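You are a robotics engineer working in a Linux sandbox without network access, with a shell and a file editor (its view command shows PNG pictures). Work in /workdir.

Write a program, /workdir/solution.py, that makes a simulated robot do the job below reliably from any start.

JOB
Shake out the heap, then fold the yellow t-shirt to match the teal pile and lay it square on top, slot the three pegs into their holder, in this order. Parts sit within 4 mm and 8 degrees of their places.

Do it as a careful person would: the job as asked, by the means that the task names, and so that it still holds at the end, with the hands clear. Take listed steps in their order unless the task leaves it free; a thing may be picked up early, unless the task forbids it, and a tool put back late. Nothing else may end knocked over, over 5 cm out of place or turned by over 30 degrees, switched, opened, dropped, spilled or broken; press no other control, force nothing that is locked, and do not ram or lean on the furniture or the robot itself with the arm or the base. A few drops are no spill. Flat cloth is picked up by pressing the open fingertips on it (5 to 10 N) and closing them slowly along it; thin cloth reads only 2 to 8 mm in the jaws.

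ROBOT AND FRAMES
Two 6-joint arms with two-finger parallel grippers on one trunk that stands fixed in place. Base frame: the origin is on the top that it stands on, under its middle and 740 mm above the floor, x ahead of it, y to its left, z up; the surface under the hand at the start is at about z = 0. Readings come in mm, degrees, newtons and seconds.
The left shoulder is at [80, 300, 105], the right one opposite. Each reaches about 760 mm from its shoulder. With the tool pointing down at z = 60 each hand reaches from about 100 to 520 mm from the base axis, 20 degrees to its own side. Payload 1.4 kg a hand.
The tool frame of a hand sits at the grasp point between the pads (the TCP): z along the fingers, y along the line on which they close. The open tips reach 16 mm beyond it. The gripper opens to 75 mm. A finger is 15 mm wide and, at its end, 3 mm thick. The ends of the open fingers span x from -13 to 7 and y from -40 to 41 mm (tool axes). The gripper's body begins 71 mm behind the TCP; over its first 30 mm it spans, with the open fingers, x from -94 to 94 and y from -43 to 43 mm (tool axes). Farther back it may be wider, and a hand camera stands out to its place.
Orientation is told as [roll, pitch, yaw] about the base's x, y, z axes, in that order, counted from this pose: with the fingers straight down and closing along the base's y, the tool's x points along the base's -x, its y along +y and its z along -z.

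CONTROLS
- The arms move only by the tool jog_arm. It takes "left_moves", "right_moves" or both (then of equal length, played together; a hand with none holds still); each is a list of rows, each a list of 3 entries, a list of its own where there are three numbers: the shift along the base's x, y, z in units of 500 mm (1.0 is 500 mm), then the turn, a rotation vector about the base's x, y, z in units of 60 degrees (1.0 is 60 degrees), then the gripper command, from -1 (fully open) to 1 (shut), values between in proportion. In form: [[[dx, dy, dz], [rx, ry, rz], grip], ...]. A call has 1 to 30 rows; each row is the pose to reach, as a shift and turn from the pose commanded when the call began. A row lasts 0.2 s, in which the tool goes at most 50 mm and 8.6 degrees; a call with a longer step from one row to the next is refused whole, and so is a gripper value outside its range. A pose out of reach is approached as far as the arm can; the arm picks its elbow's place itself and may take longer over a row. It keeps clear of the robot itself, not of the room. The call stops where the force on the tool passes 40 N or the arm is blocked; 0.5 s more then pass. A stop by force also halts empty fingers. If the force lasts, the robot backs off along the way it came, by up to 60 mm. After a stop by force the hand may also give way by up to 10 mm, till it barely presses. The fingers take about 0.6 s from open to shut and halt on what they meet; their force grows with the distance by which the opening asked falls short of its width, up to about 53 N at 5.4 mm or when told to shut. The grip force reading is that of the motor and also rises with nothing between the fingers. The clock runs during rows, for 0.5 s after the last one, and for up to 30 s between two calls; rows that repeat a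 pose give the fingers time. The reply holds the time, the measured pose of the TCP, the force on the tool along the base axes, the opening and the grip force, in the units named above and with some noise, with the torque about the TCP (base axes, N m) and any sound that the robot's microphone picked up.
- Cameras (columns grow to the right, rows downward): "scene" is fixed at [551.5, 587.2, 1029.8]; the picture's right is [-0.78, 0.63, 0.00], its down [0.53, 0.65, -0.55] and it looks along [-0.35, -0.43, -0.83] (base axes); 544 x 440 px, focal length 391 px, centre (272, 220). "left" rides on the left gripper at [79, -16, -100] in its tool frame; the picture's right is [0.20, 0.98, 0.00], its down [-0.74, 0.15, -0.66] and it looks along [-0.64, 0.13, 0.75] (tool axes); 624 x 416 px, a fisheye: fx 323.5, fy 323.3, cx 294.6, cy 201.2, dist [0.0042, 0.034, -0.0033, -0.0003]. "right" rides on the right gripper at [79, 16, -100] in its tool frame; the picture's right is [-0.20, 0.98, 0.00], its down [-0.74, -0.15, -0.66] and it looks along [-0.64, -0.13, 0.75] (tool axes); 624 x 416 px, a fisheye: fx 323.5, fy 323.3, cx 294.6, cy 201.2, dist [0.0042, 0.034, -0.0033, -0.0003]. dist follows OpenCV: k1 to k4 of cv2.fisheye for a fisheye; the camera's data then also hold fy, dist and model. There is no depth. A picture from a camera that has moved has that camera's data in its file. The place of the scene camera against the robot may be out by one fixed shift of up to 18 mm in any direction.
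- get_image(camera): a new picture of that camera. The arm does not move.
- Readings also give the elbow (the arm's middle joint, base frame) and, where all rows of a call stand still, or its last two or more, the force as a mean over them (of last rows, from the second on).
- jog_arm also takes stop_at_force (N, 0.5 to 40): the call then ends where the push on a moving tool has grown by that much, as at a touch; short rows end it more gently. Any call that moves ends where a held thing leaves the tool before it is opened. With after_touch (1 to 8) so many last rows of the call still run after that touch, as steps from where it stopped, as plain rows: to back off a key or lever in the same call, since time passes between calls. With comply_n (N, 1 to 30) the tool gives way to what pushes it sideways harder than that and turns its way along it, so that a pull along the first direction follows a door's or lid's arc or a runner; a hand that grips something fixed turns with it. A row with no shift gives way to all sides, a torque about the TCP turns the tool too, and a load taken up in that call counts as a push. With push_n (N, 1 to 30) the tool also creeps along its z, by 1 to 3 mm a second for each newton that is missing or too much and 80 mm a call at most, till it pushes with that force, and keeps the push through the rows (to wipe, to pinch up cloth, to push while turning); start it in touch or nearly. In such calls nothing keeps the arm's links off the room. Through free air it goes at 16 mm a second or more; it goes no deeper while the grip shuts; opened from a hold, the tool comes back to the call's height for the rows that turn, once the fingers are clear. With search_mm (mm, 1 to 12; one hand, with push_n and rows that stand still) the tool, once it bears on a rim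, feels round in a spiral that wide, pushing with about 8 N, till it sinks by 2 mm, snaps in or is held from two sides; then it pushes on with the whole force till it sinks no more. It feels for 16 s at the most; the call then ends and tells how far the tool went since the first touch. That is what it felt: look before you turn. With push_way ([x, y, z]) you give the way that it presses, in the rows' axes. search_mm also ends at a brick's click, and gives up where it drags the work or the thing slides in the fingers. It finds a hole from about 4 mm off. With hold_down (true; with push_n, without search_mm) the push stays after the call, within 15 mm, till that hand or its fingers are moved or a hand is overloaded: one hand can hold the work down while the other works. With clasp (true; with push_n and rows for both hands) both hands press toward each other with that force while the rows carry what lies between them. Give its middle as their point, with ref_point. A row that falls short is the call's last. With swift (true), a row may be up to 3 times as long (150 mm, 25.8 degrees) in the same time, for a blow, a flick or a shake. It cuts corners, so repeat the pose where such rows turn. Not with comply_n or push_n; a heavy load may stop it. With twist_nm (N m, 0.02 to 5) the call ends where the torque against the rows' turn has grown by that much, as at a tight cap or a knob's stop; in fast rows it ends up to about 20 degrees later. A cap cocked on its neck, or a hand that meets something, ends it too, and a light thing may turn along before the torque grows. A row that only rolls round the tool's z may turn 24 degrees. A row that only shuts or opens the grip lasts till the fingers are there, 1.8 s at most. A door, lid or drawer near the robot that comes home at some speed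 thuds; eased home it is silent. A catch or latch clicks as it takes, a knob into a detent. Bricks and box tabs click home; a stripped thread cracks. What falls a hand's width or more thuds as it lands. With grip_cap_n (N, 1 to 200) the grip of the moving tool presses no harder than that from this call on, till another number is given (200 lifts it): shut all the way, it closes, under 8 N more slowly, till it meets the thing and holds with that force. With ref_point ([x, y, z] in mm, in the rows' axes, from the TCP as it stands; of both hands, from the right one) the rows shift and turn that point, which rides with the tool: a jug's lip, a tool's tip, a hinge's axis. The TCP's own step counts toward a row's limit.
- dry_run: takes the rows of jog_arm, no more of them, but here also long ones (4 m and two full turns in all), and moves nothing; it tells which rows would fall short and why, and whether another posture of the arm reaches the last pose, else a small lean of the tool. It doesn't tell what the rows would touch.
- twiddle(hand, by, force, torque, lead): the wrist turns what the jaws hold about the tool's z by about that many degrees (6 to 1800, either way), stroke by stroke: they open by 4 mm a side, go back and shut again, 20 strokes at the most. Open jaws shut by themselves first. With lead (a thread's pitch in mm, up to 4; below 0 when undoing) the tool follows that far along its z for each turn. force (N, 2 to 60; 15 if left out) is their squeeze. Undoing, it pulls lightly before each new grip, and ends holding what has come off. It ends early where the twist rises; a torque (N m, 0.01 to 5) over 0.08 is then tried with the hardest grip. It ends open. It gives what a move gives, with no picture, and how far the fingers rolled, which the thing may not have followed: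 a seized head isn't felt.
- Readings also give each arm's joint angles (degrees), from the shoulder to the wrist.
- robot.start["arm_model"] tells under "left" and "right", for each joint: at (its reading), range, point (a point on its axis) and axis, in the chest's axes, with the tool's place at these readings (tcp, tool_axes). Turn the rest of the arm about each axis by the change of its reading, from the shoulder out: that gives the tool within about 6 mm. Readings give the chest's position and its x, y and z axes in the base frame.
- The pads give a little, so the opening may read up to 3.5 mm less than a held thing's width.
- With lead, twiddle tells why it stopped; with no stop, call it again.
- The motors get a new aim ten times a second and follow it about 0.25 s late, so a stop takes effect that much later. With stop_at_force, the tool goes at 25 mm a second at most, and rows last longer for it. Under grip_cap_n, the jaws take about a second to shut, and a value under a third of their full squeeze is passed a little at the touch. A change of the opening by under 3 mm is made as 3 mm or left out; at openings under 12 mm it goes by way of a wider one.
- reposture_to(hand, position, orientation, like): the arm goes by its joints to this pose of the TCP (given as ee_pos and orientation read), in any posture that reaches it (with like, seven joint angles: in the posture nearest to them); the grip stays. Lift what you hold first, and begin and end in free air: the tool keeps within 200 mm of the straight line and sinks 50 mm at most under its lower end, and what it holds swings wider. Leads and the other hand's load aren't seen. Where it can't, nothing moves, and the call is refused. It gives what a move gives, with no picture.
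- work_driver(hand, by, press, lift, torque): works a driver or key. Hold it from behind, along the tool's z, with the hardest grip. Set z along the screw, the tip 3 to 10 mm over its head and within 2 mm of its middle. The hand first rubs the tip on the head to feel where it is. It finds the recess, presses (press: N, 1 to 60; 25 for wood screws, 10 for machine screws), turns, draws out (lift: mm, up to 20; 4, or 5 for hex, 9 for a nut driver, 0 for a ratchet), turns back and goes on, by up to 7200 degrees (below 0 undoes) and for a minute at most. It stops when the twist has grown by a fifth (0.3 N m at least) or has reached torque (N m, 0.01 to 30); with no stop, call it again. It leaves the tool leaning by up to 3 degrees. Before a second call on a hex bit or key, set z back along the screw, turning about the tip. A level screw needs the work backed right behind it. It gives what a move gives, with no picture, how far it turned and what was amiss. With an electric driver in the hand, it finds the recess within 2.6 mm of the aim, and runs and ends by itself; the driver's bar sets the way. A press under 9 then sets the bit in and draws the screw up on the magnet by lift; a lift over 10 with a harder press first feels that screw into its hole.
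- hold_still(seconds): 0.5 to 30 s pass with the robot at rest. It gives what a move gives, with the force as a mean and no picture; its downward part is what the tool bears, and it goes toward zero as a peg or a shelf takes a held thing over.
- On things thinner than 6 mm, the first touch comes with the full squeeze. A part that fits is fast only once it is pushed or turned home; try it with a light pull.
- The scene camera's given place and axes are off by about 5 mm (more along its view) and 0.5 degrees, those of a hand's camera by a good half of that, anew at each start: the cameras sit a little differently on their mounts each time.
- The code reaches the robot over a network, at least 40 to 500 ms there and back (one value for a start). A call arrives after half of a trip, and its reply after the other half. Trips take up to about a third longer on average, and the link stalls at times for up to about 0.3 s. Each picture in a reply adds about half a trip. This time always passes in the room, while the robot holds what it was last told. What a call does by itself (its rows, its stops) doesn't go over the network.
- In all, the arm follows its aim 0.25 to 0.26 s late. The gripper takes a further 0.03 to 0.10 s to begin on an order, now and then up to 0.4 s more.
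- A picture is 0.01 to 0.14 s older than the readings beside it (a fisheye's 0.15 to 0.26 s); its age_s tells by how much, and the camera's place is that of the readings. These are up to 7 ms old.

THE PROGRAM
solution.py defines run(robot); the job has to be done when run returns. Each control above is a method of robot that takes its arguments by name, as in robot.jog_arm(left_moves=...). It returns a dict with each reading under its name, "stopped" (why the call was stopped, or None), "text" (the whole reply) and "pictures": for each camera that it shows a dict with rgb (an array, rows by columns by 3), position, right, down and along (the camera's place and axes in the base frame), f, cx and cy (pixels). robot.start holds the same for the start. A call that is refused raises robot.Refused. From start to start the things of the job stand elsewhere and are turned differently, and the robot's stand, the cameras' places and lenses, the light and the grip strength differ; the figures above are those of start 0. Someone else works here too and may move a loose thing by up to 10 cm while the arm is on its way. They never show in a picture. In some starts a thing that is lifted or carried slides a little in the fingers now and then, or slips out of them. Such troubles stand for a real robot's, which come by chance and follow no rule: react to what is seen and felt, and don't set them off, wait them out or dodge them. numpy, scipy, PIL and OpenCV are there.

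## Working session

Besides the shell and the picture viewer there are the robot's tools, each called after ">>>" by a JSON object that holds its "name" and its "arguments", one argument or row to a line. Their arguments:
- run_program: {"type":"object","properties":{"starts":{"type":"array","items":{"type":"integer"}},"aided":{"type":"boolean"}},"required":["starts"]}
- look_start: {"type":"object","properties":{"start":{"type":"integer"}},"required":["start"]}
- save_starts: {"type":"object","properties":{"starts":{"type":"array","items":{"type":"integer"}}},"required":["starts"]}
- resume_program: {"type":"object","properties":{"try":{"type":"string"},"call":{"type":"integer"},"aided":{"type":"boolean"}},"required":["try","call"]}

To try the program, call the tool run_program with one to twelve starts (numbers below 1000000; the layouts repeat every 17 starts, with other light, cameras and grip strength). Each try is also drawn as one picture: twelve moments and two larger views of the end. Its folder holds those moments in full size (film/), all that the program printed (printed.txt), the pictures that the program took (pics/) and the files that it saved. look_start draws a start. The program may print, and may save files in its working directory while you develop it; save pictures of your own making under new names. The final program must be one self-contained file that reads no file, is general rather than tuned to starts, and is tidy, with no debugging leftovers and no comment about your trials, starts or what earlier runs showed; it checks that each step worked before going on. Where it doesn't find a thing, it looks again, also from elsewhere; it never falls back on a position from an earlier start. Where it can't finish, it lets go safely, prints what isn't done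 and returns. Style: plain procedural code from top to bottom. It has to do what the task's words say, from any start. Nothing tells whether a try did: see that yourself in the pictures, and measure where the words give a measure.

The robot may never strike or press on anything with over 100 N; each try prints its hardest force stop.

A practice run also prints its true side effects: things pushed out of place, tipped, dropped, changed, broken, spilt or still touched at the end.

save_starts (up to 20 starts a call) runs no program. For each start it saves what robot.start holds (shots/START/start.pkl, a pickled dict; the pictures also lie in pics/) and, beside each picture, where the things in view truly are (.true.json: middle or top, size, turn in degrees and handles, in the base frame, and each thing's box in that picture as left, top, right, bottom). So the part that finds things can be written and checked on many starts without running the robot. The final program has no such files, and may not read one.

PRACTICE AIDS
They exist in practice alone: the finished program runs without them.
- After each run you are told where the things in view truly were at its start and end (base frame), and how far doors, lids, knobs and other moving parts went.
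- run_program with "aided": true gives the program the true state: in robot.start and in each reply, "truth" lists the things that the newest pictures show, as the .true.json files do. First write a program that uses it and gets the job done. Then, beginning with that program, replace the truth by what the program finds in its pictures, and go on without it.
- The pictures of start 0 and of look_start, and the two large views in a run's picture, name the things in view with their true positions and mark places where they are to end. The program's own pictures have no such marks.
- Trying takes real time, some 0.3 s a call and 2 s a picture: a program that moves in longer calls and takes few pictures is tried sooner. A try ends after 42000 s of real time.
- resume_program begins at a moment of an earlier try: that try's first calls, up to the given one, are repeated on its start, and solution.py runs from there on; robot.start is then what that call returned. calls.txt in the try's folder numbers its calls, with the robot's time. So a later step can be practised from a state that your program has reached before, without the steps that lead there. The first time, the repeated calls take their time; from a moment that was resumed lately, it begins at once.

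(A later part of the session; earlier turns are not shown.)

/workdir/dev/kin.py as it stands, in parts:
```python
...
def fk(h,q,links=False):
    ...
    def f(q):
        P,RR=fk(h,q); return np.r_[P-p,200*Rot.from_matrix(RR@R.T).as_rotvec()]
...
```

View /tmp/a.png

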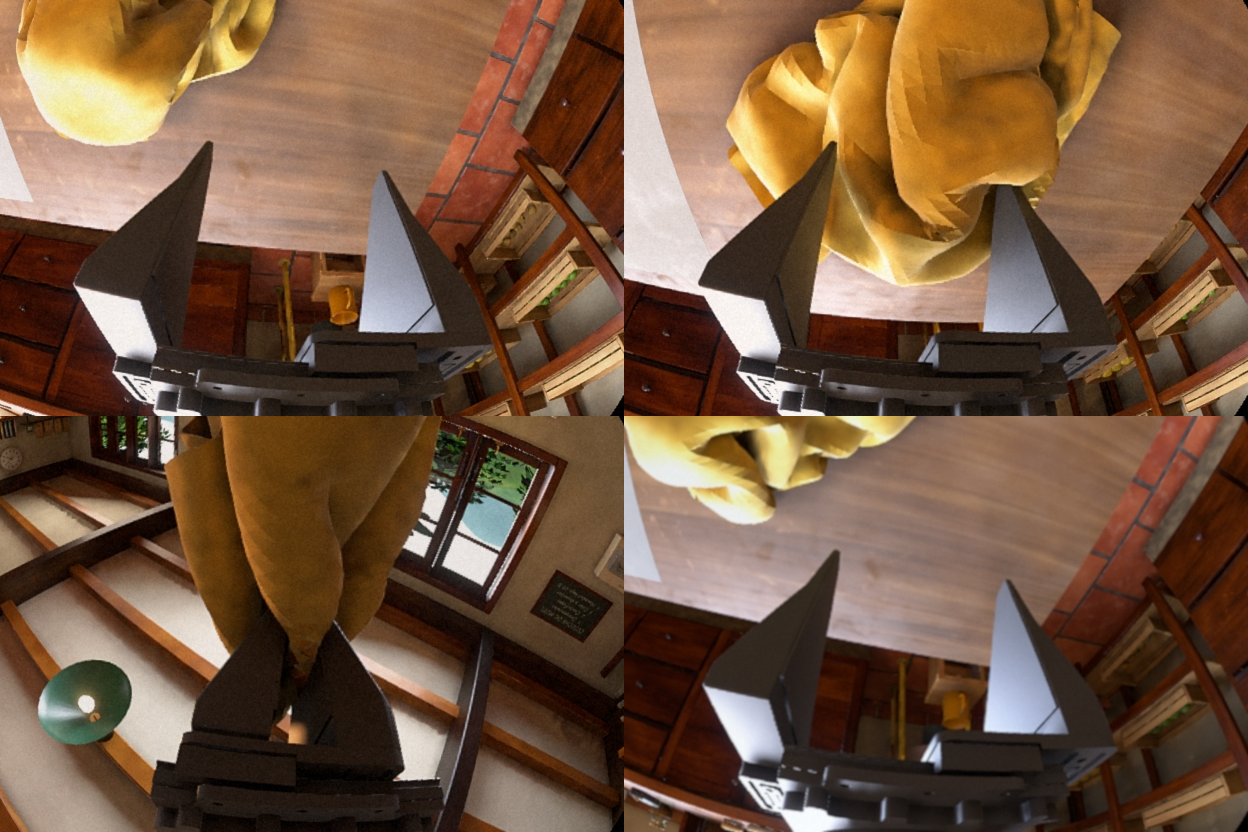

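```bash
cd /workdir/dev; cat > lib1.py <<'EOF'
import time, pickle
import numpy as np
import cv2
from scipy.spatial.transform import Rotation as Rot
R0=np.diag([-1.,1,-1])
ST={}
BASE={'left':np.array([60.,300.]),'right':np.array([60.,-300.])}
def ori(roll,pitch,yaw): return Rot.from_euler('xyz',[roll,pitch,yaw],degrees=True).as_matrix()@R0
def rot(axis,deg): return Rot.from_rotvec(np.asarray(axis,float)/np.linalg.norm(axis)*deg,degrees=True).as_matrix()
def pose(h):
    r=ST['r']; return np.array(r[h+'_ee_pos'],float), ori(*r[h+'_orientation'])
def joints(h,p,R):
    w=np.asarray(p,float)-R@np.array([43.5,0,166.5])
    d=w[:2]-BASE[h]; az=np.arctan2(d[1],d[0])
    e=np.array([np.cos(az),np.sin(az),0]); n=np.array([-e[1],e[0],0]); z=R[:,2]
    a=np.arctan2(z@e,z[2])%(2*np.pi)
    side=np.arcsin(np.clip(z@n,-1,1))
    r=np.hypot(*d)-20-73.9*np.sin(a); hh=w[2]-105-73.9*np.cos(a)
    D=np.hypot(r,hh); c=(D*D-264**2-252.2**2)/(2*264*252.2)
    if abs(c)>1: return None
    b=np.arccos(c); q2=np.arctan2(r,hh)-np.arctan2(252.2*np.sin(b),264+252.2*np.cos(b))
    x0=e*np.cos(a)-np.array([0,0,1])*np.sin(a)
    roll=np.arctan2(np.cross(x0,R[:,0])@z,x0@R[:,0])
    return np.degrees([az,q2,b+np.radians(13.77),a-q2-b-np.radians(13.77),side,roll])
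def reachable(h,p,R,m=3):
    q=joints(h,p,R)
    return q is not None and abs(q[0])<140 and -88+m<q[1]<118-m and 30<q[2]<175-m and abs(q[3])<88-m and abs(q[4])<88-m and abs(q[5])<118-m
def aim(h,p,yaw,least=0,m=3):
    d=np.asarray(p[:2],float)-BASE[h]; n=np.array([-d[1],d[0],0])
    for t in np.arange(least,125,1.):
        R=rot(n,-t)@ori(0,0,yaw)
        if reachable(h,p,R,m): return R
    print('UNREACHABLE',h,p,yaw)
    return rot(n,-least)@ori(0,0,yaw)
def init(robot):
    ST['robot']=robot; ST['r']=robot.start; ST['g']={'left':-1,'right':-1}; ST['t0']=time.time(); ST['yaw']={'left':0,'right':0}; ST['log']=[]
    ST['truth']=robot.start.get('truth',[])
def note(r,tag='',hands=('left','right')):
    ST['r']=r
    extra=[l for l in r['text'].split('\n') if not l.startswith(('time_s','left_','right_','chest')) and 'allow a turn' not in l]
    print(tag,'t',r['time_s'],'stop',r['stopped'],'wall %.0f'%(time.time()-ST['t0']),extra or '')
    for h in hands:
        print('   ',h,r[h+'_ee_pos'],r[h+'_orientation'],'F',r[h+'_wrist_force'],'w',r[h+'_grip_width'],r[h+'_grip_force'])
    return r
def gval(w): return float(np.clip(1-2*w/75,-1,1))
def play(tag,rows,**kw):
    n=max(len(v) for v in rows.values())
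    for s in range(0,n,30):
        a={}
        for h,v in rows.items():
            p0,Rc=pose(h) if s==0 else v[min(s,len(v))-1][:2]
            v=v+[v[-1]]*(n-len(v))
            a[h+'_moves']=[[list((p-p0)/500),list(Rot.from_matrix(R@Rc.T).as_rotvec(degrees=True)/60),float(g)] for p,R,g in v[s:s+30]]
            ST['g'][h]=v[min(s+30,n)-1][2]
        r=note(ST['robot'].jog_arm(**a,**kw),tag,list(rows))
        if r['stopped']: break
    return r
def slerp(Ra,Rb,t): return Rot.from_rotvec(Rot.from_matrix(Rb@Ra.T).as_rotvec()*t).as_matrix()@Ra
def retime(dense,speed,turn):
    n=len(next(iter(dense.values())))
    cost=np.zeros(n)
    for v in dense.values():
        P=np.array([x[0] for x in v]); Q=Rot.from_matrix([x[1] for x in v])
        cost[1:]=np.maximum(cost[1:],np.maximum(np.linalg.norm(np.diff(P,axis=0),axis=1)/speed,np.degrees((Q[1:]*Q[:-1].inv()).magnitude())/turn))
    s=np.cumsum(cost+1e-6); m=max(1,int(np.ceil(s[-1])))
    u=np.interp(np.linspace(0,s[-1],m+1)[1:],s,np.arange(n))
    out={}
    for h,v in dense.items():
        out[h]=[]
        for x in u:
            i=min(int(x),n-2); f=x-i
            out[h].append((v[i][0]*(1-f)+v[i+1][0]*f,slerp(v[i][1],v[i+1][1],f)))
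    return out
def lean_to_reach(h,p,R):
    d=p[:2]-BASE[h]; n=np.array([-d[1],d[0],0])
    for k in range(0,70):
        for t in (-k,k):
            if reachable(h,p,rot(n,t)@R,2): return rot(n,t)@R
    return R
def go(tag='',speed=48,turn=8.2,hold=0,grip=None,**kw):
    W={h:kw.pop(h) for h in('left','right') if h in kw}
    dense={}
    for h,way in W.items():
        if isinstance(way,tuple): way=[way]
        pts=[pose(h)]
        for p,R in way:
            p=np.array(p,float); pts.append((p,pts[-1][1] if R is None else aim(h,p,R) if np.isscalar(R) else R))
        dense[h]=[pts[0]]
        for (pa,Ra),(pb,Rb) in zip(pts,pts[1:]):
            for t in np.linspace(0,1,13)[1:]:
                p=pa+(pb-pa)*t; dense[h].append((p,lean_to_reach(h,p,slerp(Ra,Rb,t))))
    rows=retime(dense,speed,turn)
    G={h:ST['g'][h] if grip is None else gval(grip[h] if isinstance(grip,dict) else grip) for h in rows}
    return play(tag,{h:[(p,R,G[h]) for p,R in v+[v[-1]]*hold] for h,v in rows.items()},**kw)
def jaws(tag,hands,*widths,**kw):
    return play(tag,{h:[(*pose(h),gval(w)) for w in widths] for h in hands},**kw)
def look(*cams):
    out={}
    for c in cams:
        r=ST['robot'].get_image(camera=c); out[c]=r['pictures'][c]
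        ST['log'].append((c,{k:v for k,v in r.items() if k not in('pictures','text')}))
        if 'truth' in r and c==cams[0]:
            ST['truth']=r['truth']
            for t in r['truth']:
                if 'yellow' in t['name']: print('  TRUTH',{k:np.round(v,2).tolist() for k,v in t.items() if k not in('name','box')})
    pickle.dump(ST['log'],open('log.pkl','wb'))
    return out
def truth(name): return [t for t in ST['truth'] if name in t['name']]
def shake(hands,vec,n=3):
    rows={}
    for h in hands:
        p,R=pose(h); g=ST['g'][h]
        rows[h]=[(p+np.array(vec,float),R,g),(p,R,g)]*n
    return play('shake',rows,swift=True)
def which(robot):
    k=tuple(np.round(robot.start['pictures']['scene']['position'][:2]).astype(int))
    return min(IDS,key=lambda i:np.hypot(IDS[i][0]-k[0],IDS[i][1]-k[1]))
EOF
python3 - <<'EOF' >> lib1.py
import pickle
print('IDS=',{i:tuple(int(x) for x in pickle.load(open(f'/workdir/shots/{i}/start.pkl','rb'))['pictures']['scene']['position'][:2]) for i in range(17)})
EOF
python3 - <<'EOF'
import sys; sys.path.insert(0,'/workdir/dev')
from lib1 import *
import kin
for q in ([18.5,20.2,75.3,84.7,89.6,18.5],[-30,10,60,20,60,70],[40,50,40,-20,130,-100]):
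  for h in('left','right'):
    p,R=kin.fk(h,q); print(h,q,np.round(joints(h,p,R),1))
EOF
cat > fake.py <<'EOF'
import pickle, json, numpy as np, sys, os
from scipy.spatial.transform import Rotation as Rot
import lib1
class Refused(Exception): pass
class Fake:
    Refused=Refused
    def __init__(s,i):
        s.start=pickle.load(open(f'/workdir/shots/{i}/start.pkl','rb'))
        s.start['truth']=json.load(open(f'/workdir/shots/{i}/pics/000_scene.true.json'))['things']
        s.r=dict(s.start); s.r['text']=''
    def jog_arm(s,swift=False,**kw):
        r=dict(s.r); n=0
        for h in('left','right'):
            v=kw.get(h+'_moves')
            if not v: continue
            assert 1<=len(v)<=30; n=len(v)
            p0=np.array(r[h+'_ee_pos']); R0=lib1.ori(*r[h+'_orientation']); pl,Rl=p0,R0
            for d,w,g in v:
                p=p0+np.array(d)*500; R=Rot.from_rotvec(np.array(w)*60,degrees=True).as_matrix()@R0
                k=3 if swift else 1
                assert np.linalg.norm(p-pl)<=50*k and np.degrees(Rot.from_matrix(R@Rl.T).magnitude())<=8.6*k,(h,p,pl)
                if not lib1.reachable(h,p,R,0): print('!!!! FAKE unreachable',h,p.round(),lib1.joints(h,p,R))
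                pl,Rl=p,R
            r[h+'_ee_pos']=p.round(2).tolist(); r[h+'_orientation']=Rot.from_matrix(R@lib1.R0.T).as_euler('xyz',degrees=True).round(2).tolist()
            r[h+'_grip_width']=max(5,(1-g)*37.5)
        r['time_s']=round(r['time_s']+n*.2+.7,1); s.r=r
        return r
    def get_image(s,camera): return s.r
    def hold_still(s,seconds): return s.r
    def dry_run(s,**kw): return s.r
if __name__=='__main__':
    import warnings; warnings.simplefilter('ignore')
    os.makedirs('/tmp/fk',exist_ok=True); os.chdir('/tmp/fk')
    ns={}; exec(open('/workdir/solution.py').read(),ns)
    for i in sys.argv[1:]:
        print('=====',i); f=Fake(int(i)); ns['run'](f); print('END',i,f.r['time_s'])
EOF
cat > e2.py <<'EOF'
def pinch(tg,z=18,w=40,push=6):
    go('over',grip=w,**{h:((p[0],p[1],120),aim(h,(p[0],p[1],120),yaw)) for h,(p,yaw) in tg.items()})
    look('scene',*tg)
    go('down',**{h:((p[0],p[1],z),aim(h,(p[0],p[1],z),yaw)) for h,(p,yaw) in tg.items()})
    for h in tg:
        jaws('pinch',[h],w,w,w*.66,w*.33,0,push_n=push)
def sleeves(robot):
    t=truth('yellow')[0]; a,b=sorted(t['own_corners'][2:],key=lambda p:-p[1])
    c=np.array(t['centre'])
    a=np.array(a)+(c-a)*.08; b=np.array(b)+(c-b)*.08
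    pinch({'left':(a,0),'right':(b,0)})
    go('lift',left=[((a[0],a[1],150),0),((380,230,470),-0)],right=[((b[0],b[1],150),0),((380,-130,470),0)])
    look('scene','left','right')
    shake(['left','right'],(70,0,-50))
    look('scene')
    for k in range(3):
        go('spread',left=(pose('left')[0]+(0,25,0),None),right=(pose('right')[0]-(0,25,0),None))
        look('scene')
    yl,yr=pose('left')[0][1],pose('right')[0][1]
    go('lay',left=[((200,yl,430),0),((280,yl,280),0),((400,yl,140),0),((540,yl,40),0)],right=[((200,yr,430),0),((280,yr,280),0),((400,yr,140),0),((540,yr,40),0)])
    look('scene')
    jaws('open',['left','right'],50)
    go('away',left=[((540,yl,120),0),((300,400,250),-40)],right=[((540,yr,120),0),((300,-400,250),40)])
    look('scene','left','right')
def one(robot,what):
    t=truth('yellow')[0]; c=np.array(t['centre'])
    a=np.array(t['neck'] if what=='neck' else max(t['own_corners'][2:],key=lambda p:p[1]))
    a=a+(c-a)*.08
    pinch({'left':(a,0)})
    go('lift',left=[((a[0],a[1],150),0),((350,50,550),-40)],right=[((250,-400,150),0),((250,-400,250),40)])
    look('scene','right')
    shake(['left'],(0,0,-100))
    look('scene','right')
    go('lay',left=[((350,-100,450),-40),((350,50,250),-30),((350,300,50),0)])
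    jaws('open',['left'],50)
    go('away',left=[((350,300,150),0),((300,400,250),-40)])
    look('scene','left','right')
def pegs(robot):
    ho=truth('holder')[0]; P=truth('red peg'); te=truth('teal')[0]
    for p,yaw in (((330,-450,200),0),((420,-450,150),0),((450,-420,110),0),((250,-480,150),0),((300,-420,150),-60),((300,-560,150),40)):
        go('view',right=(p,yaw),grip=75); look('right')
    c=np.array(P[0]['centre']); yaw=P[0]['yaw']-90
    go('over',right=(c+(0,0,60),yaw),grip=36); look('right')
    go('down',right=(c+(0,0,12),yaw)); look('right')
    jaws('close',['right'],0); look('right')
    go('up',right=(c+(0,0,60),yaw)); look('right')
    c=np.array(ho['centre']); yaw=ho['yaw']-90
    go('over',right=(c+(0,0,70),yaw)); look('right')
    go('over',right=(c+(0,0,40),yaw)); look('right')
    go('down',right=(c+(0,0,10),yaw),stop_at_force=8); look('right')
    jaws('open',['right'],24); look('right')
    go('up',right=(c+(0,0,80),yaw)); look('right','scene')
    for p in ((300,-250),(450,-200),(200,-100),(400,0)):
        go('over',right=((*p,60),0),grip=40)
        go('near',right=((*p,30),0))
        go('touch',right=((*p,0),0),stop_at_force=6); look('right','scene')
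        jaws('press',['right'],40,40,40,40,40,push_n=6)
        go('up',right=((*p,60),0))
def run(robot):
    init(robot); i=which(robot)
    if i in(3,4): sleeves(robot)
    if i==6: one(robot,'neck')
    if i==11: one(robot,'sleeve')
    if i==9: pegs(robot)
EOF
cat lib1.py e2.py > ../solution.py; python3 fake.py 3 4 6 11 9 | grep -E "!!|UNR|END|Err"
```

```text
left [18.5, 20.2, 75.3, 84.7, 89.6, 18.5] [-18.5  20.1  75.4  84.7  -0.4 -18.5]
right [18.5, 20.2, 75.3, 84.7, 89.6, 18.5] [18.5 20.1 75.4 84.7  0.4 18.5]
left [-30, 10, 60, 20, 60, 70] [ 29.9   9.9  60.2  19.9 -29.9 -70. ]
right [-30, 10, 60, 20, 60, 70] [-30.    9.9  60.1  19.9  30.   70. ]
left [40, 50, 40, -20, 130, -100] [-40.   49.8  40.3 -20.1  40.  100. ]
right [40, 50, 40, -20, 130, -100] [  40.    49.9   40.3  -20.1  -40.  -100. ]
UNREACHABLE left [200. 305. 430.] 0
END 3 23.4
UNREACHABLE left [200. 305. 430.] 0
END 4 23.4
END 6 17.2
END 11 17.4
END 9 47.3
```

```bash
cd /workdir/dev; sed -i 's/((200,yl,430),0),((280,yl,280),0)/((260,yl,430),0),((280,yl,280),0)/; s/((200,yr,430),0),((280,yr,280),0)/((260,yr,430),0),((280,yr,280),0)/' e2.py; cat lib1.py e2.py > ../solution.py; python3 fake.py 3 4 | grep -E "!!|UNR|END|Err"
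```

```text
END 3 22.8
END 4 22.8
```

>>> {"name": "run_program", "arguments": {
  "starts": [3,4,6,11,9],
  "aided": true
}}

```text
start 3: the program ran to its end; ended at 34 s after 26 calls; force stops 1, the hardest at 44 N; side effects: none; picture: runs/003_start3/film.png
truly, at the start (base frame, mm): yellow t-shirt middle [357.0, 186.0, 33.0], its own corners (two of the hem, then the upper outer ends) [[292.0, 183.0, 2.0], [347.0, 181.0, 1.0], [385.0, 88.0, 1.0], [300.0, 264.0, 6.0]], the middle of its top edge [439.0, 180.0, 2.0], 20% lying open; peg holder middle [493.0, -392.0, 8.0], turned 84.0 degrees; red peg middle [497.0, -587.0, 17.0], turned 90.0 degrees; red peg middle [497.0, -540.0, 17.0], turned 90.0 degrees; red peg middle [497.0, -493.0, 17.0], turned 90.0 degrees; folded teal t-shirt middle [282.0, -498.0, 39.0], turned 91.0 degrees; folded teal t-shirt middle [284.0, -501.0, 18.0], turned 89.0 degrees; laundry board middle [285.0, -501.0, 4.0], turned 90.0 degrees; checked napkin middle [223.0, -722.0, 25.0], its own corners [[254.0, -725.0, 1.0], [195.0, -649.0, 5.0], [148.0, -725.0, 39.0], [313.0, -754.0, 2.0]], 20% lying open; clothes peg board middle [497.0, -540.0, 4.0], turned 90.0 degrees; goods board middle [282.0, 325.0, -236.0], turned 90.0 degrees; seeder beak board middle [257.0, -625.0, -232.0], turned 90.0 degrees; cup board middle [337.0, 130.0, -225.0], turned 90.0 degrees; seeder cover board middle [257.0, -365.0, -230.0], turned 90.0 degrees
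truly, at the end (base frame, mm): yellow t-shirt middle [497.0, 40.0, 6.0], its own corners (two of the hem, then the upper outer ends) [[351.0, 235.0, 2.0], [316.0, -43.0, 2.0], [561.0, -178.0, 1.0], [609.0, 198.0, -20.0]], the middle of its top edge [481.0, 35.0, 2.0], 61% lying open; peg holder middle [493.0, -392.0, 8.0], turned 84.0 degrees; red peg middle [497.0, -587.0, 17.0], turned 90.0 degrees; red peg middle [497.0, -540.0, 17.0], turned 90.0 degrees; red peg middle [497.0, -493.0, 17.0], turned 90.0 degrees; folded teal t-shirt middle [282.0, -498.0, 39.0], turned 91.0 degrees; folded teal t-shirt middle [284.0, -501.0, 18.0], turned 89.0 degrees; laundry board middle [285.0, -501.0, 4.0], turned 90.0 degrees; clothes peg board middle [497.0, -540.0, 4.0], turned 90.0 degrees; checked napkin middle [223.0, -722.0, 25.0], its own corners [[254.0, -725.0, 1.0], [195.0, -649.0, 5.0], [148.0, -725.0, 39.0], [313.0, -754.0, 2.0]], 20% lying open
467.4] [51.3, -53.3, -25.3] F [0.6, 9.3, 1.9] w 2.2 54.2
  TRUTH {'centre': [396.0, 92.0, 392.0], 'corners': [[419.0, 281.0, 456.0], [374.0, 267.0, 440.0], [371.0, -166.0, 451.0], [394.0, -169.0, 466.0]], 'top_z': 492.0, 'own_corners': [[410.0, 213.0, 198.0], [386.0, -50.0, 203.0], [391.0, -159.0, 448.0], [386.0, 258.0, 454.0]], 'lies_open': 0.13, 'neck': [407.0, 90.0, 393.0]}
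spread t 25.4 stop None wall 664 
    left [370.4, 273.6, 468.9] [-38.1, -61.5, 18.3] F [0.4, -16.9, -3.9] w 4.8 54.0
    right [366.2, -183.4, 471.7] [55.0, -52.7, -24.8] F [2.1, 15.8, 4.2] w 2.4 53.9
  TRUTH {'centre': [385.0, 90.0, 398.0], 'corners': [[414.0, 283.0, 454.0], [368.0, 274.0, 441.0], [366.0, -179.0, 456.0], [388.0, -179.0, 473.0]], 'top_z': 493.0, 'own_corners': [[394.0, 206.0, 205.0], [368.0, -50.0, 213.0], [385.0, -170.0, 454.0], [379.0, 265.0, 455.0]], 'lies_open': 0.15, 'neck': [398.0, 84.0, 402.0]}
lay t 29.2 stop None wall 735 
    left [557.7, 269.9, 35.0] [1.0, -9.2, -1.7] F [-4.3, -9.5, 0.6] w 4.4 54.0
    right [565.7, -170.0, 41.5] [3.0, -14.6, -0.6] F [-1.6, 10.9, 10.7] w 2.2 54.2
  TRUTH {'centre': [497.0, 91.0, 9.0], 'corners': [[578.0, 279.0, 14.0], [333.0, 231.0, 22.0], [333.0, -60.0, 3.0], [571.0, -167.0, 15.0]], 'top_z': 34.0, 'own_corners': [[341.0, 235.0, 3.0], [343.0, -41.0, 2.0], [553.0, -169.0, 1.0], [551.0, 264.0, 17.0]], 'lies_open': 0.6, 'neck': [497.0, 85.0, 2.0]}
open t 30.6 stop stopped in row 1 (right hand): the force on the tool passed its limit at 44 N (the readings are from after the stop); the commanded pose is now the measured one wall 760 ['stops so far: 1, the hardest at 44 N', 'stopped in row 1 (right hand): the force on the tool passed its limit at 44 N (the readings are from after the stop); the commanded pose is now the measured one']
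    left [554.9, 303.0, 35.3] [9.5, -8.2, -1.9] F [-2.3, 0.5, -0.8] w 49.6 0.0
    right [587.8, -179.4, 70.8] [2.6, -21.7, -0.8] F [-4.9, -1.7, 3.5] w 49.8 0.1
away t 33.4 stop None wall 782 ['stops so far: 1, the hardest at 44 N']
    left [300.2, 402.1, 250.1] [18.1, -9.1, -41.1] F [-1.3, -0.2, -2.7] w 49.6 0.1
    right [288.0, -403.2, 243.7] [-18.9, -6.1, 40.2] F [-0.3, -0.6, 1.1] w 49.8 0.1
  TRUTH {'centre': [497.0, 40.0, 6.0], 'corners': [[351.0, 235.0, 2.0], [302.0, -59.0, 2.0], [562.0, -188.0, 12.0], [603.0, 219.0, -20.0]], 'top_z': 34.0, 'own_corners': [[351.0, 235.0, 2.0], [316.0, -43.0, 2.0], [561.0, -178.0, 1.0], [609.0, 198.0, -20.0]], 'lies_open': 0.61, 'neck': [481.0, 35.0, 2.0]}

start 4: the program ran to its end; ended at 33 s after 26 calls; force stops 0; side effects: none; picture: runs/003_start4/film.png
truly, at the start (base frame, mm): yellow t-shirt middle [347.0, 174.0, 33.0], its own corners (two of the hem, then the upper outer ends) [[412.0, 177.0, 2.0], [357.0, 179.0, 1.0], [319.0, 272.0, 1.0], [404.0, 96.0, 6.0]], the middle of its top edge [265.0, 180.0, 2.0], 20% lying open; peg holder middle [497.0, -395.0, 8.0], turned 90.0 degrees; red peg middle [499.0, -588.0, 17.0], turned 90.0 degrees; red peg middle [499.0, -541.0, 17.0], turned 90.0 degrees; red peg middle [499.0, -494.0, 17.0], turned 90.0 degrees; folded teal t-shirt middle [277.0, -469.0, 39.0], turned 95.0 degrees; folded teal t-shirt middle [276.0, -475.0, 18.0], turned 93.0 degrees; laundry board middle [280.0, -471.0, 4.0], turned 94.0 degrees; checked napkin middle [223.0, -722.0, 25.0], its own corners [[254.0, -725.0, 1.0], [195.0, -649.0, 5.0], [148.0, -725.0, 39.0], [313.0, -754.0, 2.0]], 20% lying open; clothes peg board middle [499.0, -541.0, 4.0], turned 90.0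 degrees
truly, at the end (base frame, mm): yellow t-shirt middle [479.0, -54.0, 15.0], its own corners (two of the hem, then the upper outer ends) [[549.0, -7.0, 2.0], [567.0, 34.0, 26.0], [340.0, 104.0, 10.0], [554.0, -212.0, 1.0]], the middle of its top edge [356.0, -128.0, 22.0], 48% lying open; peg holder middle [497.0, -395.0, 8.0], turned 90.0 degrees; red peg middle [499.0, -588.0, 17.0], turned 90.0 degrees; red peg middle [499.0, -541.0, 17.0], turned 90.0 degrees; red peg middle [499.0, -494.0, 17.0], turned 90.0 degrees; folded teal t-shirt middle [277.0, -469.0, 39.0], turned 95.0 degrees; folded teal t-shirt middle [276.0, -475.0, 18.0], turned 93.0 degrees; laundry board middle [280.0, -471.0, 4.0], turned 94.0 degrees; clothes peg board middle [499.0, -541.0, 4.0], turned 90.0 degrees; checked napkin middle [223.0, -722.0, 25.0], its own corners [[254.0, -725.0, 1.0], [195.0, -649.0, 5.0], [148.0, -725.0, 39.0], [313.0, -754.0, 2.0]], 20% lying open
4.0, 200.0, 410.0], [366.0, -144.0, 394.0], [430.0, -129.0, 464.0]], 'top_z': 506.0, 'own_corners': [[410.0, 122.0, 391.0], [397.0, 213.0, 369.0], [376.0, 241.0, 452.0], [391.0, -141.0, 441.0]], 'lies_open': 0.21, 'neck': [381.0, 29.0, 308.0]}
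spread t 23.5 stop None wall 590 
    left [370.3, 252.9, 468.4] [-36.1, -61.0, 18.0] F [0.3, -15.3, -5.6] w 1.9 55.7
    right [366.1, -160.7, 475.0] [56.0, -53.1, -26.3] F [-0.5, 14.2, -0.2] w 3.5 55.6
  TRUTH {'centre': [374.0, 53.0, 422.0], 'corners': [[385.0, 258.0, 500.0], [322.0, 211.0, 416.0], [361.0, -153.0, 404.0], [415.0, -145.0, 462.0]], 'top_z': 505.0, 'own_corners': [[408.0, 119.0, 405.0], [386.0, 207.0, 375.0], [369.0, 246.0, 452.0], [385.0, -152.0, 452.0]], 'lies_open': 0.21, 'neck': [383.0, 23.0, 325.0]}
spread t 24.6 stop None wall 613 
    left [361.2, 261.2, 468.9] [-42.7, -60.0, 19.8] F [-0.3, -22.2, -4.1] w 2.1 55.7
    right [360.0, -173.9, 477.1] [58.8, -51.6, -25.1] F [-2.3, 22.8, -2.7] w 3.4 56.4
  TRUTH {'centre': [368.0, 16.0, 376.0], 'corners': [[357.0, 256.0, 492.0], [332.0, -176.0, 380.0], [408.0, -155.0, 465.0], [380.0, 256.0, 472.0]], 'top_z': 503.0, 'own_corners': [[392.0, 114.0, 407.0], [403.0, 205.0, 380.0], [323.0, 91.0, 195.0], [377.0, -163.0, 457.0]], 'lies_open': 0.24, 'neck': [341.0, -107.0, 255.0]}
lay t 28.4 stop None wall 678 
    left [552.0, 257.0, 32.8] [0.7, -9.6, -3.1] F [4.1, -15.8, -0.7] w 1.9 56.2
    right [569.0, -154.2, 49.7] [4.4, -17.2, -0.9] F [-6.6, 12.9, 30.1] w 3.0 55.8
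  TRUTH {'centre': [473.0, 13.0, 13.0], 'corners': [[589.0, 253.0, 36.0], [311.0, 107.0, 7.0], [357.0, -127.0, 22.0], [578.0, -158.0, 4.0]], 'top_z': 45.0, 'own_corners': [[513.0, 114.0, 2.0], [473.0, 202.0, 3.0], [327.0, 96.0, 1.0], [557.0, -168.0, 8.0]], 'lies_open': 0.57, 'neck': [354.0, -117.0, 22.0]}
open t 29.8 stop None wall 704 
    left [556.7, 306.1, 39.0] [13.9, -10.6, -3.7] F [-2.2, 0.3, 0.1] w 49.9 0.0
    right [557.4, -200.4, 28.8] [-7.9, -12.9, 1.5] F [-6.6, -0.6, 4.5] w 49.8 0.7
away t 32.4 stop None wall 721 
    left [302.1, 402.5, 247.0] [17.9, -8.5, -41.5] F [0.5, -0.3, -1.5] w 49.9 0.1
    right [304.4, -415.6, 246.9] [-21.8, -8.6, 41.8] F [1.4, 1.1, 1.6] w 49.6 0.1
  TRUTH {'centre': [479.0, -54.0, 15.0], 'corners': [[344.0, 114.0, 9.0], [359.0, -138.0, 23.0], [571.0, -216.0, 10.0], [550.0, 76.0, 17.0]], 'top_z': 58.0, 'own_corners': [[549.0, -7.0, 2.0], [567.0, 34.0, 26.0], [340.0, 104.0, 10.0], [554.0, -212.0, 1.0]], 'lies_open': 0.48, 'neck': [356.0, -128.0, 22.0]}

start 6: the program ran to its end; ended at 28 s after 17 calls; force stops 0; side effects: none; picture: runs/003_start6/film.png
truly, at the start (base frame, mm): yellow t-shirt middle [357.0, 186.0, 33.0], its own corners (two of the hem, then the upper outer ends) [[292.0, 183.0, 2.0], [347.0, 181.0, 1.0], [385.0, 88.0, 1.0], [300.0, 264.0, 6.0]], the middle of its top edge [439.0, 180.0, 2.0], 20% lying open; peg holder middle [497.0, -395.0, 8.0], turned 90.0 degrees; red peg middle [497.0, -587.0, 17.0], turned 90.0 degrees; red peg middle [497.0, -540.0, 17.0], turned 90.0 degrees; red peg middle [497.0, -493.0, 17.0], turned 90.0 degrees; folded teal t-shirt middle [287.0, -481.0, 39.0], turned 87.0 degrees; folded teal t-shirt middle [288.0, -481.0, 18.0], turned 85.0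 degrees; laundry board middle [289.0, -484.0, 4.0], turned 86.0 degrees; checked napkin middle [223.0, -722.0, 25.0], its own corners [[254.0, -725.0, 1.0], [195.0, -649.0, 5.0], [148.0, -725.0, 39.0], [313.0, -754.0, 2.0]], 20% lying open; clothes peg board middle [497.0, -540.0, 4.0], turned 90.0 degrees
truly, at the end (base frame, mm): yellow t-shirt middle [326.0, 137.0, 17.0], its own corners (two of the hem, then the upper outer ends) [[347.0, -79.0, 8.0], [318.0, -45.0, 2.0], [279.0, 131.0, 36.0], [282.0, 70.0, 14.0]], the middle of its top edge [382.0, 282.0, 5.0], 32% lying open; peg holder middle [497.0, -395.0, 8.0], turned 90.0 degrees; red peg middle [497.0, -587.0, 17.0], turned 90.0 degrees; red peg middle [497.0, -540.0, 17.0], turned 90.0 degrees; red peg middle [497.0, -493.0, 17.0], turned 90.0 degrees; folded teal t-shirt middle [287.0, -481.0, 39.0], turned 87.0 degrees; folded teal t-shirt middle [288.0, -481.0, 18.0], turned 85.0 degrees; laundry board middle [289.0, -484.0, 4.0], turned 86.0 degrees; clothes peg board middle [497.0, -540.0, 4.0], turned 90.0 degrees; checked napkin middle [223.0, -722.0, 25.0], its own corners [[254.0, -725.0, 1.0], [195.0, -649.0, 5.0], [148.0, -725.0, 39.0], [313.0, -754.0, 2.0]], 20% lying open
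over t 1.3 stop None wall 3 
    left [430.4, 180.3, 121.7] [-0.9, -2.0, -0.1] F [-3.9, 1.1, -1.7] w 40.0 0.1
  TRUTH {'centre': [357.0, 186.0, 33.0], 'corners': [[283.0, 285.0, 5.0], [257.0, 235.0, 1.0], [385.0, 74.0, 6.0], [451.0, 168.0, 18.0]], 'top_z': 115.0, 'own_corners': [[292.0, 183.0, 2.0], [347.0, 181.0, 1.0], [385.0, 88.0, 1.0], [300.0, 264.0, 6.0]], 'lies_open': 0.2, 'neck': [439.0, 180.0, 2.0]}
down t 3.4 stop None wall 31 
    left [433.4, 180.0, 20.0] [0.2, -0.2, -0.1] F [3.9, -0.8, 10.1] w 39.9 0.1
pinch t 10.8 stop None wall 327 
    left [431.3, 180.9, 20.2] [0.4, 0.4, 0.0] F [-2.2, 1.1, 7.5] w 5.5 8.5
lift t 14.5 stop None wall 420 
    left [349.5, 49.9, 539.5] [-34.5, -87.6, -6.0] F [0.0, 1.7, -1.9] w 3.0 53.0
    right [250.4, -400.0, 248.8] [-21.4, -8.7, 41.3] F [0.9, -0.8, 1.9] w 75.0 0.2
  TRUTH {'centre': [353.0, 27.0, 346.0], 'corners': [[395.0, 86.0, 156.0], [284.0, 92.0, 169.0], [312.0, -30.0, 359.0], [405.0, 0.0, 500.0]], 'top_z': 575.0, 'own_corners': [[364.0, 20.0, 129.0], [332.0, 3.0, 149.0], [339.0, -34.0, 368.0], [356.0, -22.0, 292.0]], 'lies_open': 0.09, 'neck': [383.0, 18.0, 543.0]}
shake t 18.0 stop None wall 492 
    left [354.0, 46.5, 542.3] [-44.5, -88.0, 3.9] F [0.5, 1.6, -2.3] w 3.0 52.5
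  TRUTH {'centre': [359.0, 30.0, 348.0], 'corners': [[413.0, 89.0, 149.0], [309.0, 97.0, 169.0], [318.0, -23.0, 359.0], [409.0, 0.0, 498.0]], 'top_z': 579.0, 'own_corners': [[367.0, 36.0, 126.0], [329.0, 32.0, 147.0], [360.0, -33.0, 369.0], [348.0, -11.0, 292.0]], 'lies_open': 0.09, 'neck': [388.0, 14.0, 545.0]}
lay t 23.0 stop None wall 594 
    left [349.1, 301.7, 53.4] [-0.6, -1.0, -0.8] F [-3.0, -0.5, 0.3] w 2.9 52.7
open t 24.4 stop None wall 616 
    left [349.0, 303.2, 52.9] [-0.3, -0.7, -0.6] F [1.0, 0.3, 0.7] w 50.1 0.0
away t 26.7 stop None wall 637 
    left [298.7, 400.5, 249.8] [18.0, -8.9, -41.1] F [0.5, -0.3, -0.5] w 50.1 0.0
  TRUTH {'centre': [326.0, 137.0, 17.0], 'corners': [[391.0, 316.0, 31.0], [315.0, 299.0, 15.0], [337.0, -84.0, 9.0], [404.0, -48.0, 5.0]], 'top_z': 53.0, 'own_corners': [[347.0, -79.0, 8.0], [318.0, -45.0, 2.0], [279.0, 131.0, 36.0], [282.0, 70.0, 14.0]], 'lies_open': 0.32, 'neck': [382.0, 282.0, 5.0]}

start 11: the program ran to its end; ended at 21 s after 17 calls; force stops 0; side effects: none; picture: runs/003_start11/film.png
truly, at the start (base frame, mm): yellow t-shirt middle [357.0, 186.0, 33.0], its own corners (two of the hem, then the upper outer ends) [[292.0, 183.0, 2.0], [347.0, 181.0, 1.0], [385.0, 88.0, 1.0], [300.0, 264.0, 6.0]], the middle of its top edge [439.0, 180.0, 2.0], 20% lying open; peg holder middle [497.0, -395.0, 8.0], turned 90.0 degrees; red peg middle [497.0, -587.0, 17.0], turned 90.0 degrees; red peg middle [497.0, -540.0, 17.0], turned 90.0 degrees; red peg middle [497.0, -493.0, 17.0], turned 90.0 degrees; folded teal t-shirt middle [274.0, -459.0, 39.0], turned 100.0 degrees; folded teal t-shirt middle [275.0, -469.0, 18.0], turned 97.0 degrees; laundry board middle [278.0, -462.0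, 4.0], turned 98.0 degrees; checked napkin middle [223.0, -722.0, 25.0], its own corners [[254.0, -725.0, 1.0], [195.0, -649.0, 5.0], [148.0, -725.0, 39.0], [313.0, -754.0, 2.0]], 20% lying open; clothes peg board middle [497.0, -540.0, 4.0], turned 90.0 degrees
truly, at the end (base frame, mm): yellow t-shirt middle [360.0, 139.0, 18.0], its own corners (two of the hem, then the upper outer ends) [[302.0, 58.0, 2.0], [293.0, -83.0, 2.0], [362.0, 75.0, 1.0], [348.0, 321.0, 15.0]], the middle of its top edge [419.0, 128.0, 29.0], 38% lying open; peg holder middle [497.0, -395.0, 8.0], turned 90.0 degrees; red peg middle [497.0, -587.0, 17.0], turned 90.0 degrees; red peg middle [497.0, -540.0, 17.0], turned 90.0 degrees; red peg middle [497.0, -493.0, 17.0], turned 90.0 degrees; folded teal t-shirt middle [274.0, -459.0, 39.0], turned 100.0 degrees; folded teal t-shirt middle [275.0, -469.0, 18.0], turned 97.0 degrees; laundry board middle [278.0, -462.0, 4.0], turned 98.0 degrees; clothes peg board middle [497.0, -540.0, 4.0], turned 90.0 degrees; checked napkin middle [223.0, -722.0, 25.0], its own corners [[254.0, -725.0, 1.0], [195.0, -649.0, 5.0], [148.0, -725.0, 39.0], [313.0, -754.0, 2.0]], 20% lying open
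over t 1.2 stop None wall 3 
    left [304.6, 256.3, 119.7] [-0.1, 0.3, -0.3] F [3.3, -0.5, 0.8] w 39.9 0.1
  TRUTH {'centre': [357.0, 186.0, 33.0], 'corners': [[283.0, 285.0, 5.0], [257.0, 235.0, 1.0], [385.0, 74.0, 6.0], [451.0, 168.0, 18.0]], 'top_z': 115.0, 'own_corners': [[292.0, 183.0, 2.0], [347.0, 181.0, 1.0], [385.0, 88.0, 1.0], [300.0, 264.0, 6.0]], 'lies_open': 0.2, 'neck': [439.0, 180.0, 2.0]}
down t 2.6 stop None wall 36 
    left [304.5, 258.6, 19.2] [-0.2, -0.2, 0.2] F [-0.3, 0.6, 3.8] w 39.9 0.0
pinch t 5.7 stop None wall 184 
    left [303.3, 255.1, 17.7] [-1.3, 0.1, 0.7] F [1.5, -1.7, 9.0] w 4.5 54.8
lift t 9.6 stop None wall 316 
    left [351.8, 54.5, 544.0] [-26.3, -88.2, -12.2] F [-1.0, 1.7, -4.5] w 4.5 55.3
    right [250.1, -400.2, 249.6] [-21.4, -8.5, 41.4] F [1.2, 0.1, 0.8] w 75.0 0.1
  TRUTH {'centre': [379.0, 23.0, 383.0], 'corners': [[406.0, 96.0, 548.0], [294.0, 25.0, 265.0], [321.0, -48.0, 218.0], [478.0, 2.0, 366.0]], 'top_z': 569.0, 'own_corners': [[339.0, 63.0, 279.0], [375.0, -42.0, 170.0], [397.0, 50.0, 204.0], [363.0, 45.0, 537.0]], 'lies_open': 0.13, 'neck': [443.0, 43.0, 412.0]}
shake t 12.5 stop None wall 386 
    left [350.3, 54.8, 547.2] [-37.7, -88.6, -1.4] F [-0.5, 2.4, -4.6] w 4.5 55.2
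  TRUTH {'centre': [374.0, 31.0, 384.0], 'corners': [[400.0, 99.0, 548.0], [287.0, 21.0, 241.0], [302.0, -21.0, 250.0], [467.0, 8.0, 365.0]], 'top_z': 573.0, 'own_corners': [[362.0, 44.0, 279.0], [355.0, -22.0, 169.0], [385.0, 70.0, 208.0], [361.0, 46.0, 541.0]], 'lies_open': 0.11, 'neck': [429.0, 45.0, 410.0]}
lay t 16.7 stop None wall 530 
    left [350.0, 297.6, 50.5] [-0.7, -0.4, -1.0] F [-1.6, -0.9, 0.5] w 4.2 55.0
open t 17.9 stop None wall 568 
    left [349.9, 297.9, 50.4] [-0.4, -0.4, -0.7] F [-0.8, 1.3, 1.5] w 50.1 0.0
away t 20.1 stop None wall 577 
    left [301.0, 401.3, 250.0] [18.3, -9.1, -41.1] F [1.4, 0.0, 0.9] w 50.1 0.0
  TRUTH {'centre': [360.0, 139.0, 18.0], 'corners': [[336.0, 339.0, 2.0], [238.0, 0.0, 9.0], [342.0, -57.0, 1.0], [403.0, 311.0, 8.0]], 'top_z': 58.0, 'own_corners': [[302.0, 58.0, 2.0], [293.0, -83.0, 2.0], [362.0, 75.0, 1.0], [348.0, 321.0, 15.0]], 'lies_open': 0.38, 'neck': [419.0, 128.0, 29.0]}

start 9: the program ran to its end; ended at 55 s after 59 calls; force stops 0; side effects: none; picture: runs/003_start9/film.png
truly, at the start (base frame, mm): yellow t-shirt middle [357.0, 186.0, 33.0], its own corners (two of the hem, then the upper outer ends) [[292.0, 183.0, 2.0], [347.0, 181.0, 1.0], [385.0, 88.0, 1.0], [300.0, 264.0, 6.0]], the middle of its top edge [439.0, 180.0, 2.0], 20% lying open; peg holder middle [497.0, -395.0, 8.0], turned 90.0 degrees; red peg middle [497.0, -587.0, 17.0], turned 90.0 degrees; red peg middle [497.0, -540.0, 17.0], turned 90.0 degrees; red peg middle [497.0, -493.0, 17.0], turned 90.0 degrees; folded teal t-shirt middle [278.0, -443.0, 39.0], turned 88.0 degrees; folded teal t-shirt middle [279.0, -444.0, 18.0], turned 86.0 degrees; laundry board middle [280.0, -446.0, 4.0], turned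 87.0 degrees; checked napkin middle [223.0, -722.0, 25.0], its own corners [[254.0, -725.0, 1.0], [195.0, -649.0, 5.0], [148.0, -725.0, 39.0], [313.0, -754.0, 2.0]], 20% lying open; clothes peg board middle [497.0, -540.0, 4.0], turned 90.0 degrees
truly, at the end (base frame, mm): yellow t-shirt middle [357.0, 186.0, 33.0], its own corners (two of the hem, then the upper outer ends) [[292.0, 183.0, 2.0], [347.0, 181.0, 1.0], [385.0, 88.0, 1.0], [300.0, 264.0, 6.0]], the middle of its top edge [439.0, 180.0, 2.0], 20% lying open; peg holder middle [497.0, -395.0, 8.0], turned 90.0 degrees; red peg middle [496.0, -396.0, 19.0], turned 90.0 degrees; red peg middle [497.0, -540.0, 17.0], turned 90.0 degrees; red peg middle [497.0, -493.0, 17.0], turned 90.0 degrees
 [0.0, 0.1, 0.0] F [2.7, 1.0, 6.4] w 40.0 0.0
up t 40.6 stop None wall 177 
    right [450.2, -199.8, 54.8] [-0.1, 0.4, 0.0] F [0.3, 0.2, -1.4] w 40.0 0.1
over t 42.4 stop None wall 182 
    right [199.7, -99.5, 62.6] [-0.1, 0.3, -0.2] F [1.7, 1.6, 0.5] w 40.0 0.0
near t 43.3 stop None wall 184 
    right [200.7, -100.0, 31.5] [0.3, -0.7, -0.2] F [-0.2, 0.2, 1.3] w 40.0 0.0
touch t 44.9 stop stopped in row 1 (right hand): the force on the tool changed by as much as was asked; the commanded pose now lies on the row's line, as far along as the tool got wall 189 ["stopped in row 1 (right hand): the force on the tool changed by as much as was asked; the commanded pose now lies on the row's line, as far along as the tool got"]
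    right [200.1, -101.1, 17.9] [0.1, 0.2, -0.3] F [-1.5, 0.1, 1.0] w 40.0 0.0
  TRUTH {'centre': [357.0, 186.0, 33.0], 'corners': [[283.0, 285.0, 5.0], [257.0, 235.0, 1.0], [385.0, 74.0, 6.0], [451.0, 168.0, 18.0]], 'top_z': 115.0, 'own_corners': [[292.0, 183.0, 2.0], [347.0, 181.0, 1.0], [385.0, 88.0, 1.0], [300.0, 264.0, 6.0]], 'lies_open': 0.2, 'neck': [439.0, 180.0, 2.0]}
press t 47.1 stop None wall 198 
    right [200.1, -100.9, 17.5] [0.1, 0.0, -0.1] F [2.7, 0.5, 7.5] w 40.0 0.1
up t 48.0 stop None wall 201 
    right [199.5, -99.5, 57.6] [0.2, -0.2, 0.3] F [0.3, 0.5, -1.3] w 40.0 0.0
over t 49.6 stop None wall 205 
    right [400.0, 0.2, 61.0] [0.6, -1.1, -0.5] F [-5.1, -3.0, -1.9] w 40.0 0.1
near t 50.5 stop None wall 207 
    right [399.7, -0.5, 30.4] [-0.5, 0.3, -0.2] F [2.7, 1.8, 0.3] w 40.0 0.0
touch t 51.9 stop stopped in row 1 (right hand): the force on the tool changed by as much as was asked; the commanded pose now lies on the row's line, as far along as the tool got wall 212 ["stopped in row 1 (right hand): the force on the tool changed by as much as was asked; the commanded pose now lies on the row's line, as far along as the tool got"]
    right [399.8, -0.4, 20.3] [-0.4, 0.3, 0.0] F [-3.2, -3.1, 0.0] w 40.0 0.2
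  TRUTH {'centre': [357.0, 186.0, 33.0], 'corners': [[283.0, 285.0, 5.0], [257.0, 235.0, 1.0], [385.0, 74.0, 6.0], [451.0, 168.0, 18.0]], 'top_z': 115.0, 'own_corners': [[292.0, 183.0, 2.0], [347.0, 181.0, 1.0], [385.0, 88.0, 1.0], [300.0, 264.0, 6.0]], 'lies_open': 0.2, 'neck': [439.0, 180.0, 2.0]}
press t 54.0 stop None wall 221 
    right [399.7, 0.1, 17.5] [0.1, 0.2, 0.2] F [4.5, 3.6, 5.5] w 40.0 0.0
up t 54.9 stop None wall 223 
    right [401.3, 2.1, 56.9] [0.6, -1.0, 0.3] F [-4.4, -5.0, -0.5] w 40.0 0.0
```

```bash
cd /workdir; ls -la --time-style=full-iso runs; for d in runs/*; do echo $d; grep -E " wall " $d/printed.txt | tail -1; done
```

```text
total 32
drwxr-xr-x 8 agent agent 4096 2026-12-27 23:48:46.425576436 +0000 .
drwxr-xr-x 7 agent agent 4096 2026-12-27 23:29:55.641535107 +0000 ..
drwxr-xr-x 4 agent agent 4096 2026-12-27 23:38:35.693554115 +0000 002_start3
drwxr-xr-x 4 agent agent 4096 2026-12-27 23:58:46.253598360 +0000 003_start11
drwxr-xr-x 4 agent agent 4096 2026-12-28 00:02:12.693605905 +0000 003_start3
drwxr-xr-x 4 agent agent 4096 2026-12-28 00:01:08.161603546 +0000 003_start4
drwxr-xr-x 4 agent agent 4096 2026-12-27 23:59:48.277600627 +0000 003_start6
drwxr-xr-x 4 agent agent 4096 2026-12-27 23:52:44.397585134 +0000 003_start9
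runs/002_start3
away t 20.8 stop None wall 14701
runs/003_start11
away t 20.1 stop None wall 577 
runs/003_start3
away t 33.4 stop None wall 782 ['stops so far: 1, the hardest at 44 N']
runs/003_start4
away t 32.4 stop None wall 721 
runs/003_start6
away t 26.7 stop None wall 637 
runs/003_start9
up t 54.9 stop None wall 223 
```

```bash
cd /workdir; cat > dev/mont.py <<'EOF'
import sys,glob,os
from PIL import Image,ImageDraw
# usage: mont.py out cols scale file-or-glob...
out,cols,sc=sys.argv[1],int(sys.argv[2]),float(sys.argv[3])
F=[f for g in sys.argv[4:] for f in sorted(glob.glob(g))]
I=[Image.open(f).convert('RGB') for f in F]
w=int(max(i.width for i in I)*sc); h=int(max(i.height for i in I)*sc)
im=Image.new('RGB',(w*cols,h*((len(I)+cols-1)//cols)))
for k,(f,i) in enumerate(zip(F,I)):
    i=i.resize((int(i.width*sc),int(i.height*sc)),Image.LANCZOS)
    d=ImageDraw.Draw(i); t='/'.join(f.replace('/pics','').split('/')[-2:])[:-4]; d.rectangle((0,0,6*len(t)+4,11),fill=0); d.text((2,0),t,fill=(255,255,255))
    im.paste(i,((k%cols)*w,(k//cols)*h))
im.save(out); print(len(F),im.size)
EOF
ls runs/003_start3/pics | grep png | tr '\n' ' '; ls runs/003_start3; grep -v TRUTH runs/003_start3/printed.txt | cut -c1-130 | head -40; python3 dev/mont.py /tmp/a.png 3 1 'runs/003_start3/pics/01[0-9]*png' 'runs/003_start3/pics/02[5-9]*png'
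```

```text
000_left.png 000_right.png 000_scene.png 002_scene.png 003_left.png 004_right.png 010_scene.png 011_left.png 012_right.png 014_scene.png 016_scene.png 018_scene.png 020_scene.png 022_scene.png 025_scene.png 026_left.png 027_right.png calls.txt
film
film.png
log.pkl
pics
printed.txt
solution.py
over t 3.9 stop None wall 10 
    left [303.5, 257.4, 119.9] [-0.2, 0.2, -0.1] F [1.8, -0.7, 0.8] w 40.0 0.0
    right [381.9, 98.1, 119.5] [14.8, -11.5, -1.2] F [-5.1, -5.1, -0.8] w 40.0 0.1
down t 5.9 stop None wall 69 
    left [304.6, 258.5, 20.6] [-0.2, -0.1, 0.1] F [-0.6, 0.3, 7.2] w 39.8 0.0
    right [382.7, 96.3, 23.2] [6.7, -4.9, -0.3] F [-1.7, -2.2, 3.3] w 40.0 0.0
pinch t 8.8 stop None wall 205 
    left [303.6, 256.1, 20.2] [-0.6, -0.1, 0.2] F [2.4, -0.4, 8.3] w 4.4 53.5
pinch t 15.9 stop None wall 440 
    right [383.9, 100.7, 23.4] [7.9, -4.6, -0.7] F [2.4, 4.1, 11.0] w 3.6 6.2
lift t 18.9 stop None wall 515 
    left [379.0, 231.7, 465.8] [-25.0, -63.9, 15.8] F [-0.5, -0.8, -4.4] w 4.4 54.0
    right [378.4, -135.3, 463.7] [47.4, -55.2, -27.1] F [-1.6, 0.5, -4.1] w 2.2 54.1
shake t 21.7 stop None wall 586 
    left [380.6, 233.5, 468.6] [-25.6, -64.1, 15.9] F [1.5, 0.8, 3.2] w 4.4 54.1
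    right [377.2, -136.7, 467.5] [47.1, -55.5, -26.3] F [-2.2, -0.1, -5.1] w 2.2 53.6
spread t 22.8 stop None wall 610 
    left [379.6, 251.3, 468.3] [-28.4, -63.5, 16.7] F [1.4, -5.4, 1.9] w 4.4 54.1
    right [374.2, -155.0, 465.0] [48.3, -54.1, -25.8] F [1.5, 6.3, 4.0] w 2.2 54.2
spread t 24.1 stop None wall 636 
    left [376.7, 263.6, 467.5] [-32.6, -62.6, 17.3] F [-1.2, -11.1, -3.7] w 4.6 54.0
    right [371.2, -169.0, 467.4] [51.3, -53.3, -25.3] F [0.6, 9.3, 1.9] w 2.2 54.2
spread t 25.4 stop None wall 664 
    left [370.4, 273.6, 468.9] [-38.1, -61.5, 18.3] F [0.4, -16.9, -3.9] w 4.8 54.0
    right [366.2, -183.4, 471.7] [55.0, -52.7, -24.8] F [2.1, 15.8, 4.2] w 2.4 53.9
lay t 29.2 stop None wall 735 
    left [557.7, 269.9, 35.0] [1.0, -9.2, -1.7] F [-4.3, -9.5, 0.6] w 4.4 54.0
    right [565.7, -170.0, 41.5] [3.0, -14.6, -0.6] F [-1.6, 10.9, 10.7] w 2.2 54.2
open t 30.6 stop stopped in row 1 (right hand): the force on the tool passed its limit at 44 N (the readings are from after the st
    left [554.9, 303.0, 35.3] [9.5, -8.2, -1.9] F [-2.3, 0.5, -0.8] w 49.6 0.0
    right [587.8, -179.4, 70.8] [2.6, -21.7, -0.8] F [-4.9, -1.7, 3.5] w 49.8 0.1
away t 33.4 stop None wall 782 ['stops so far: 1, the hardest at 44 N']
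    left [300.2, 402.1, 250.1] [18.1, -9.1, -41.1] F [-1.3, -0.2, -2.7] w 49.6 0.1
    right [288.0, -403.2, 243.7] [-18.9, -6.1, 40.2] F [-0.3, -0.6, 1.1] w 49.8 0.1
9 (1872, 1320)
```

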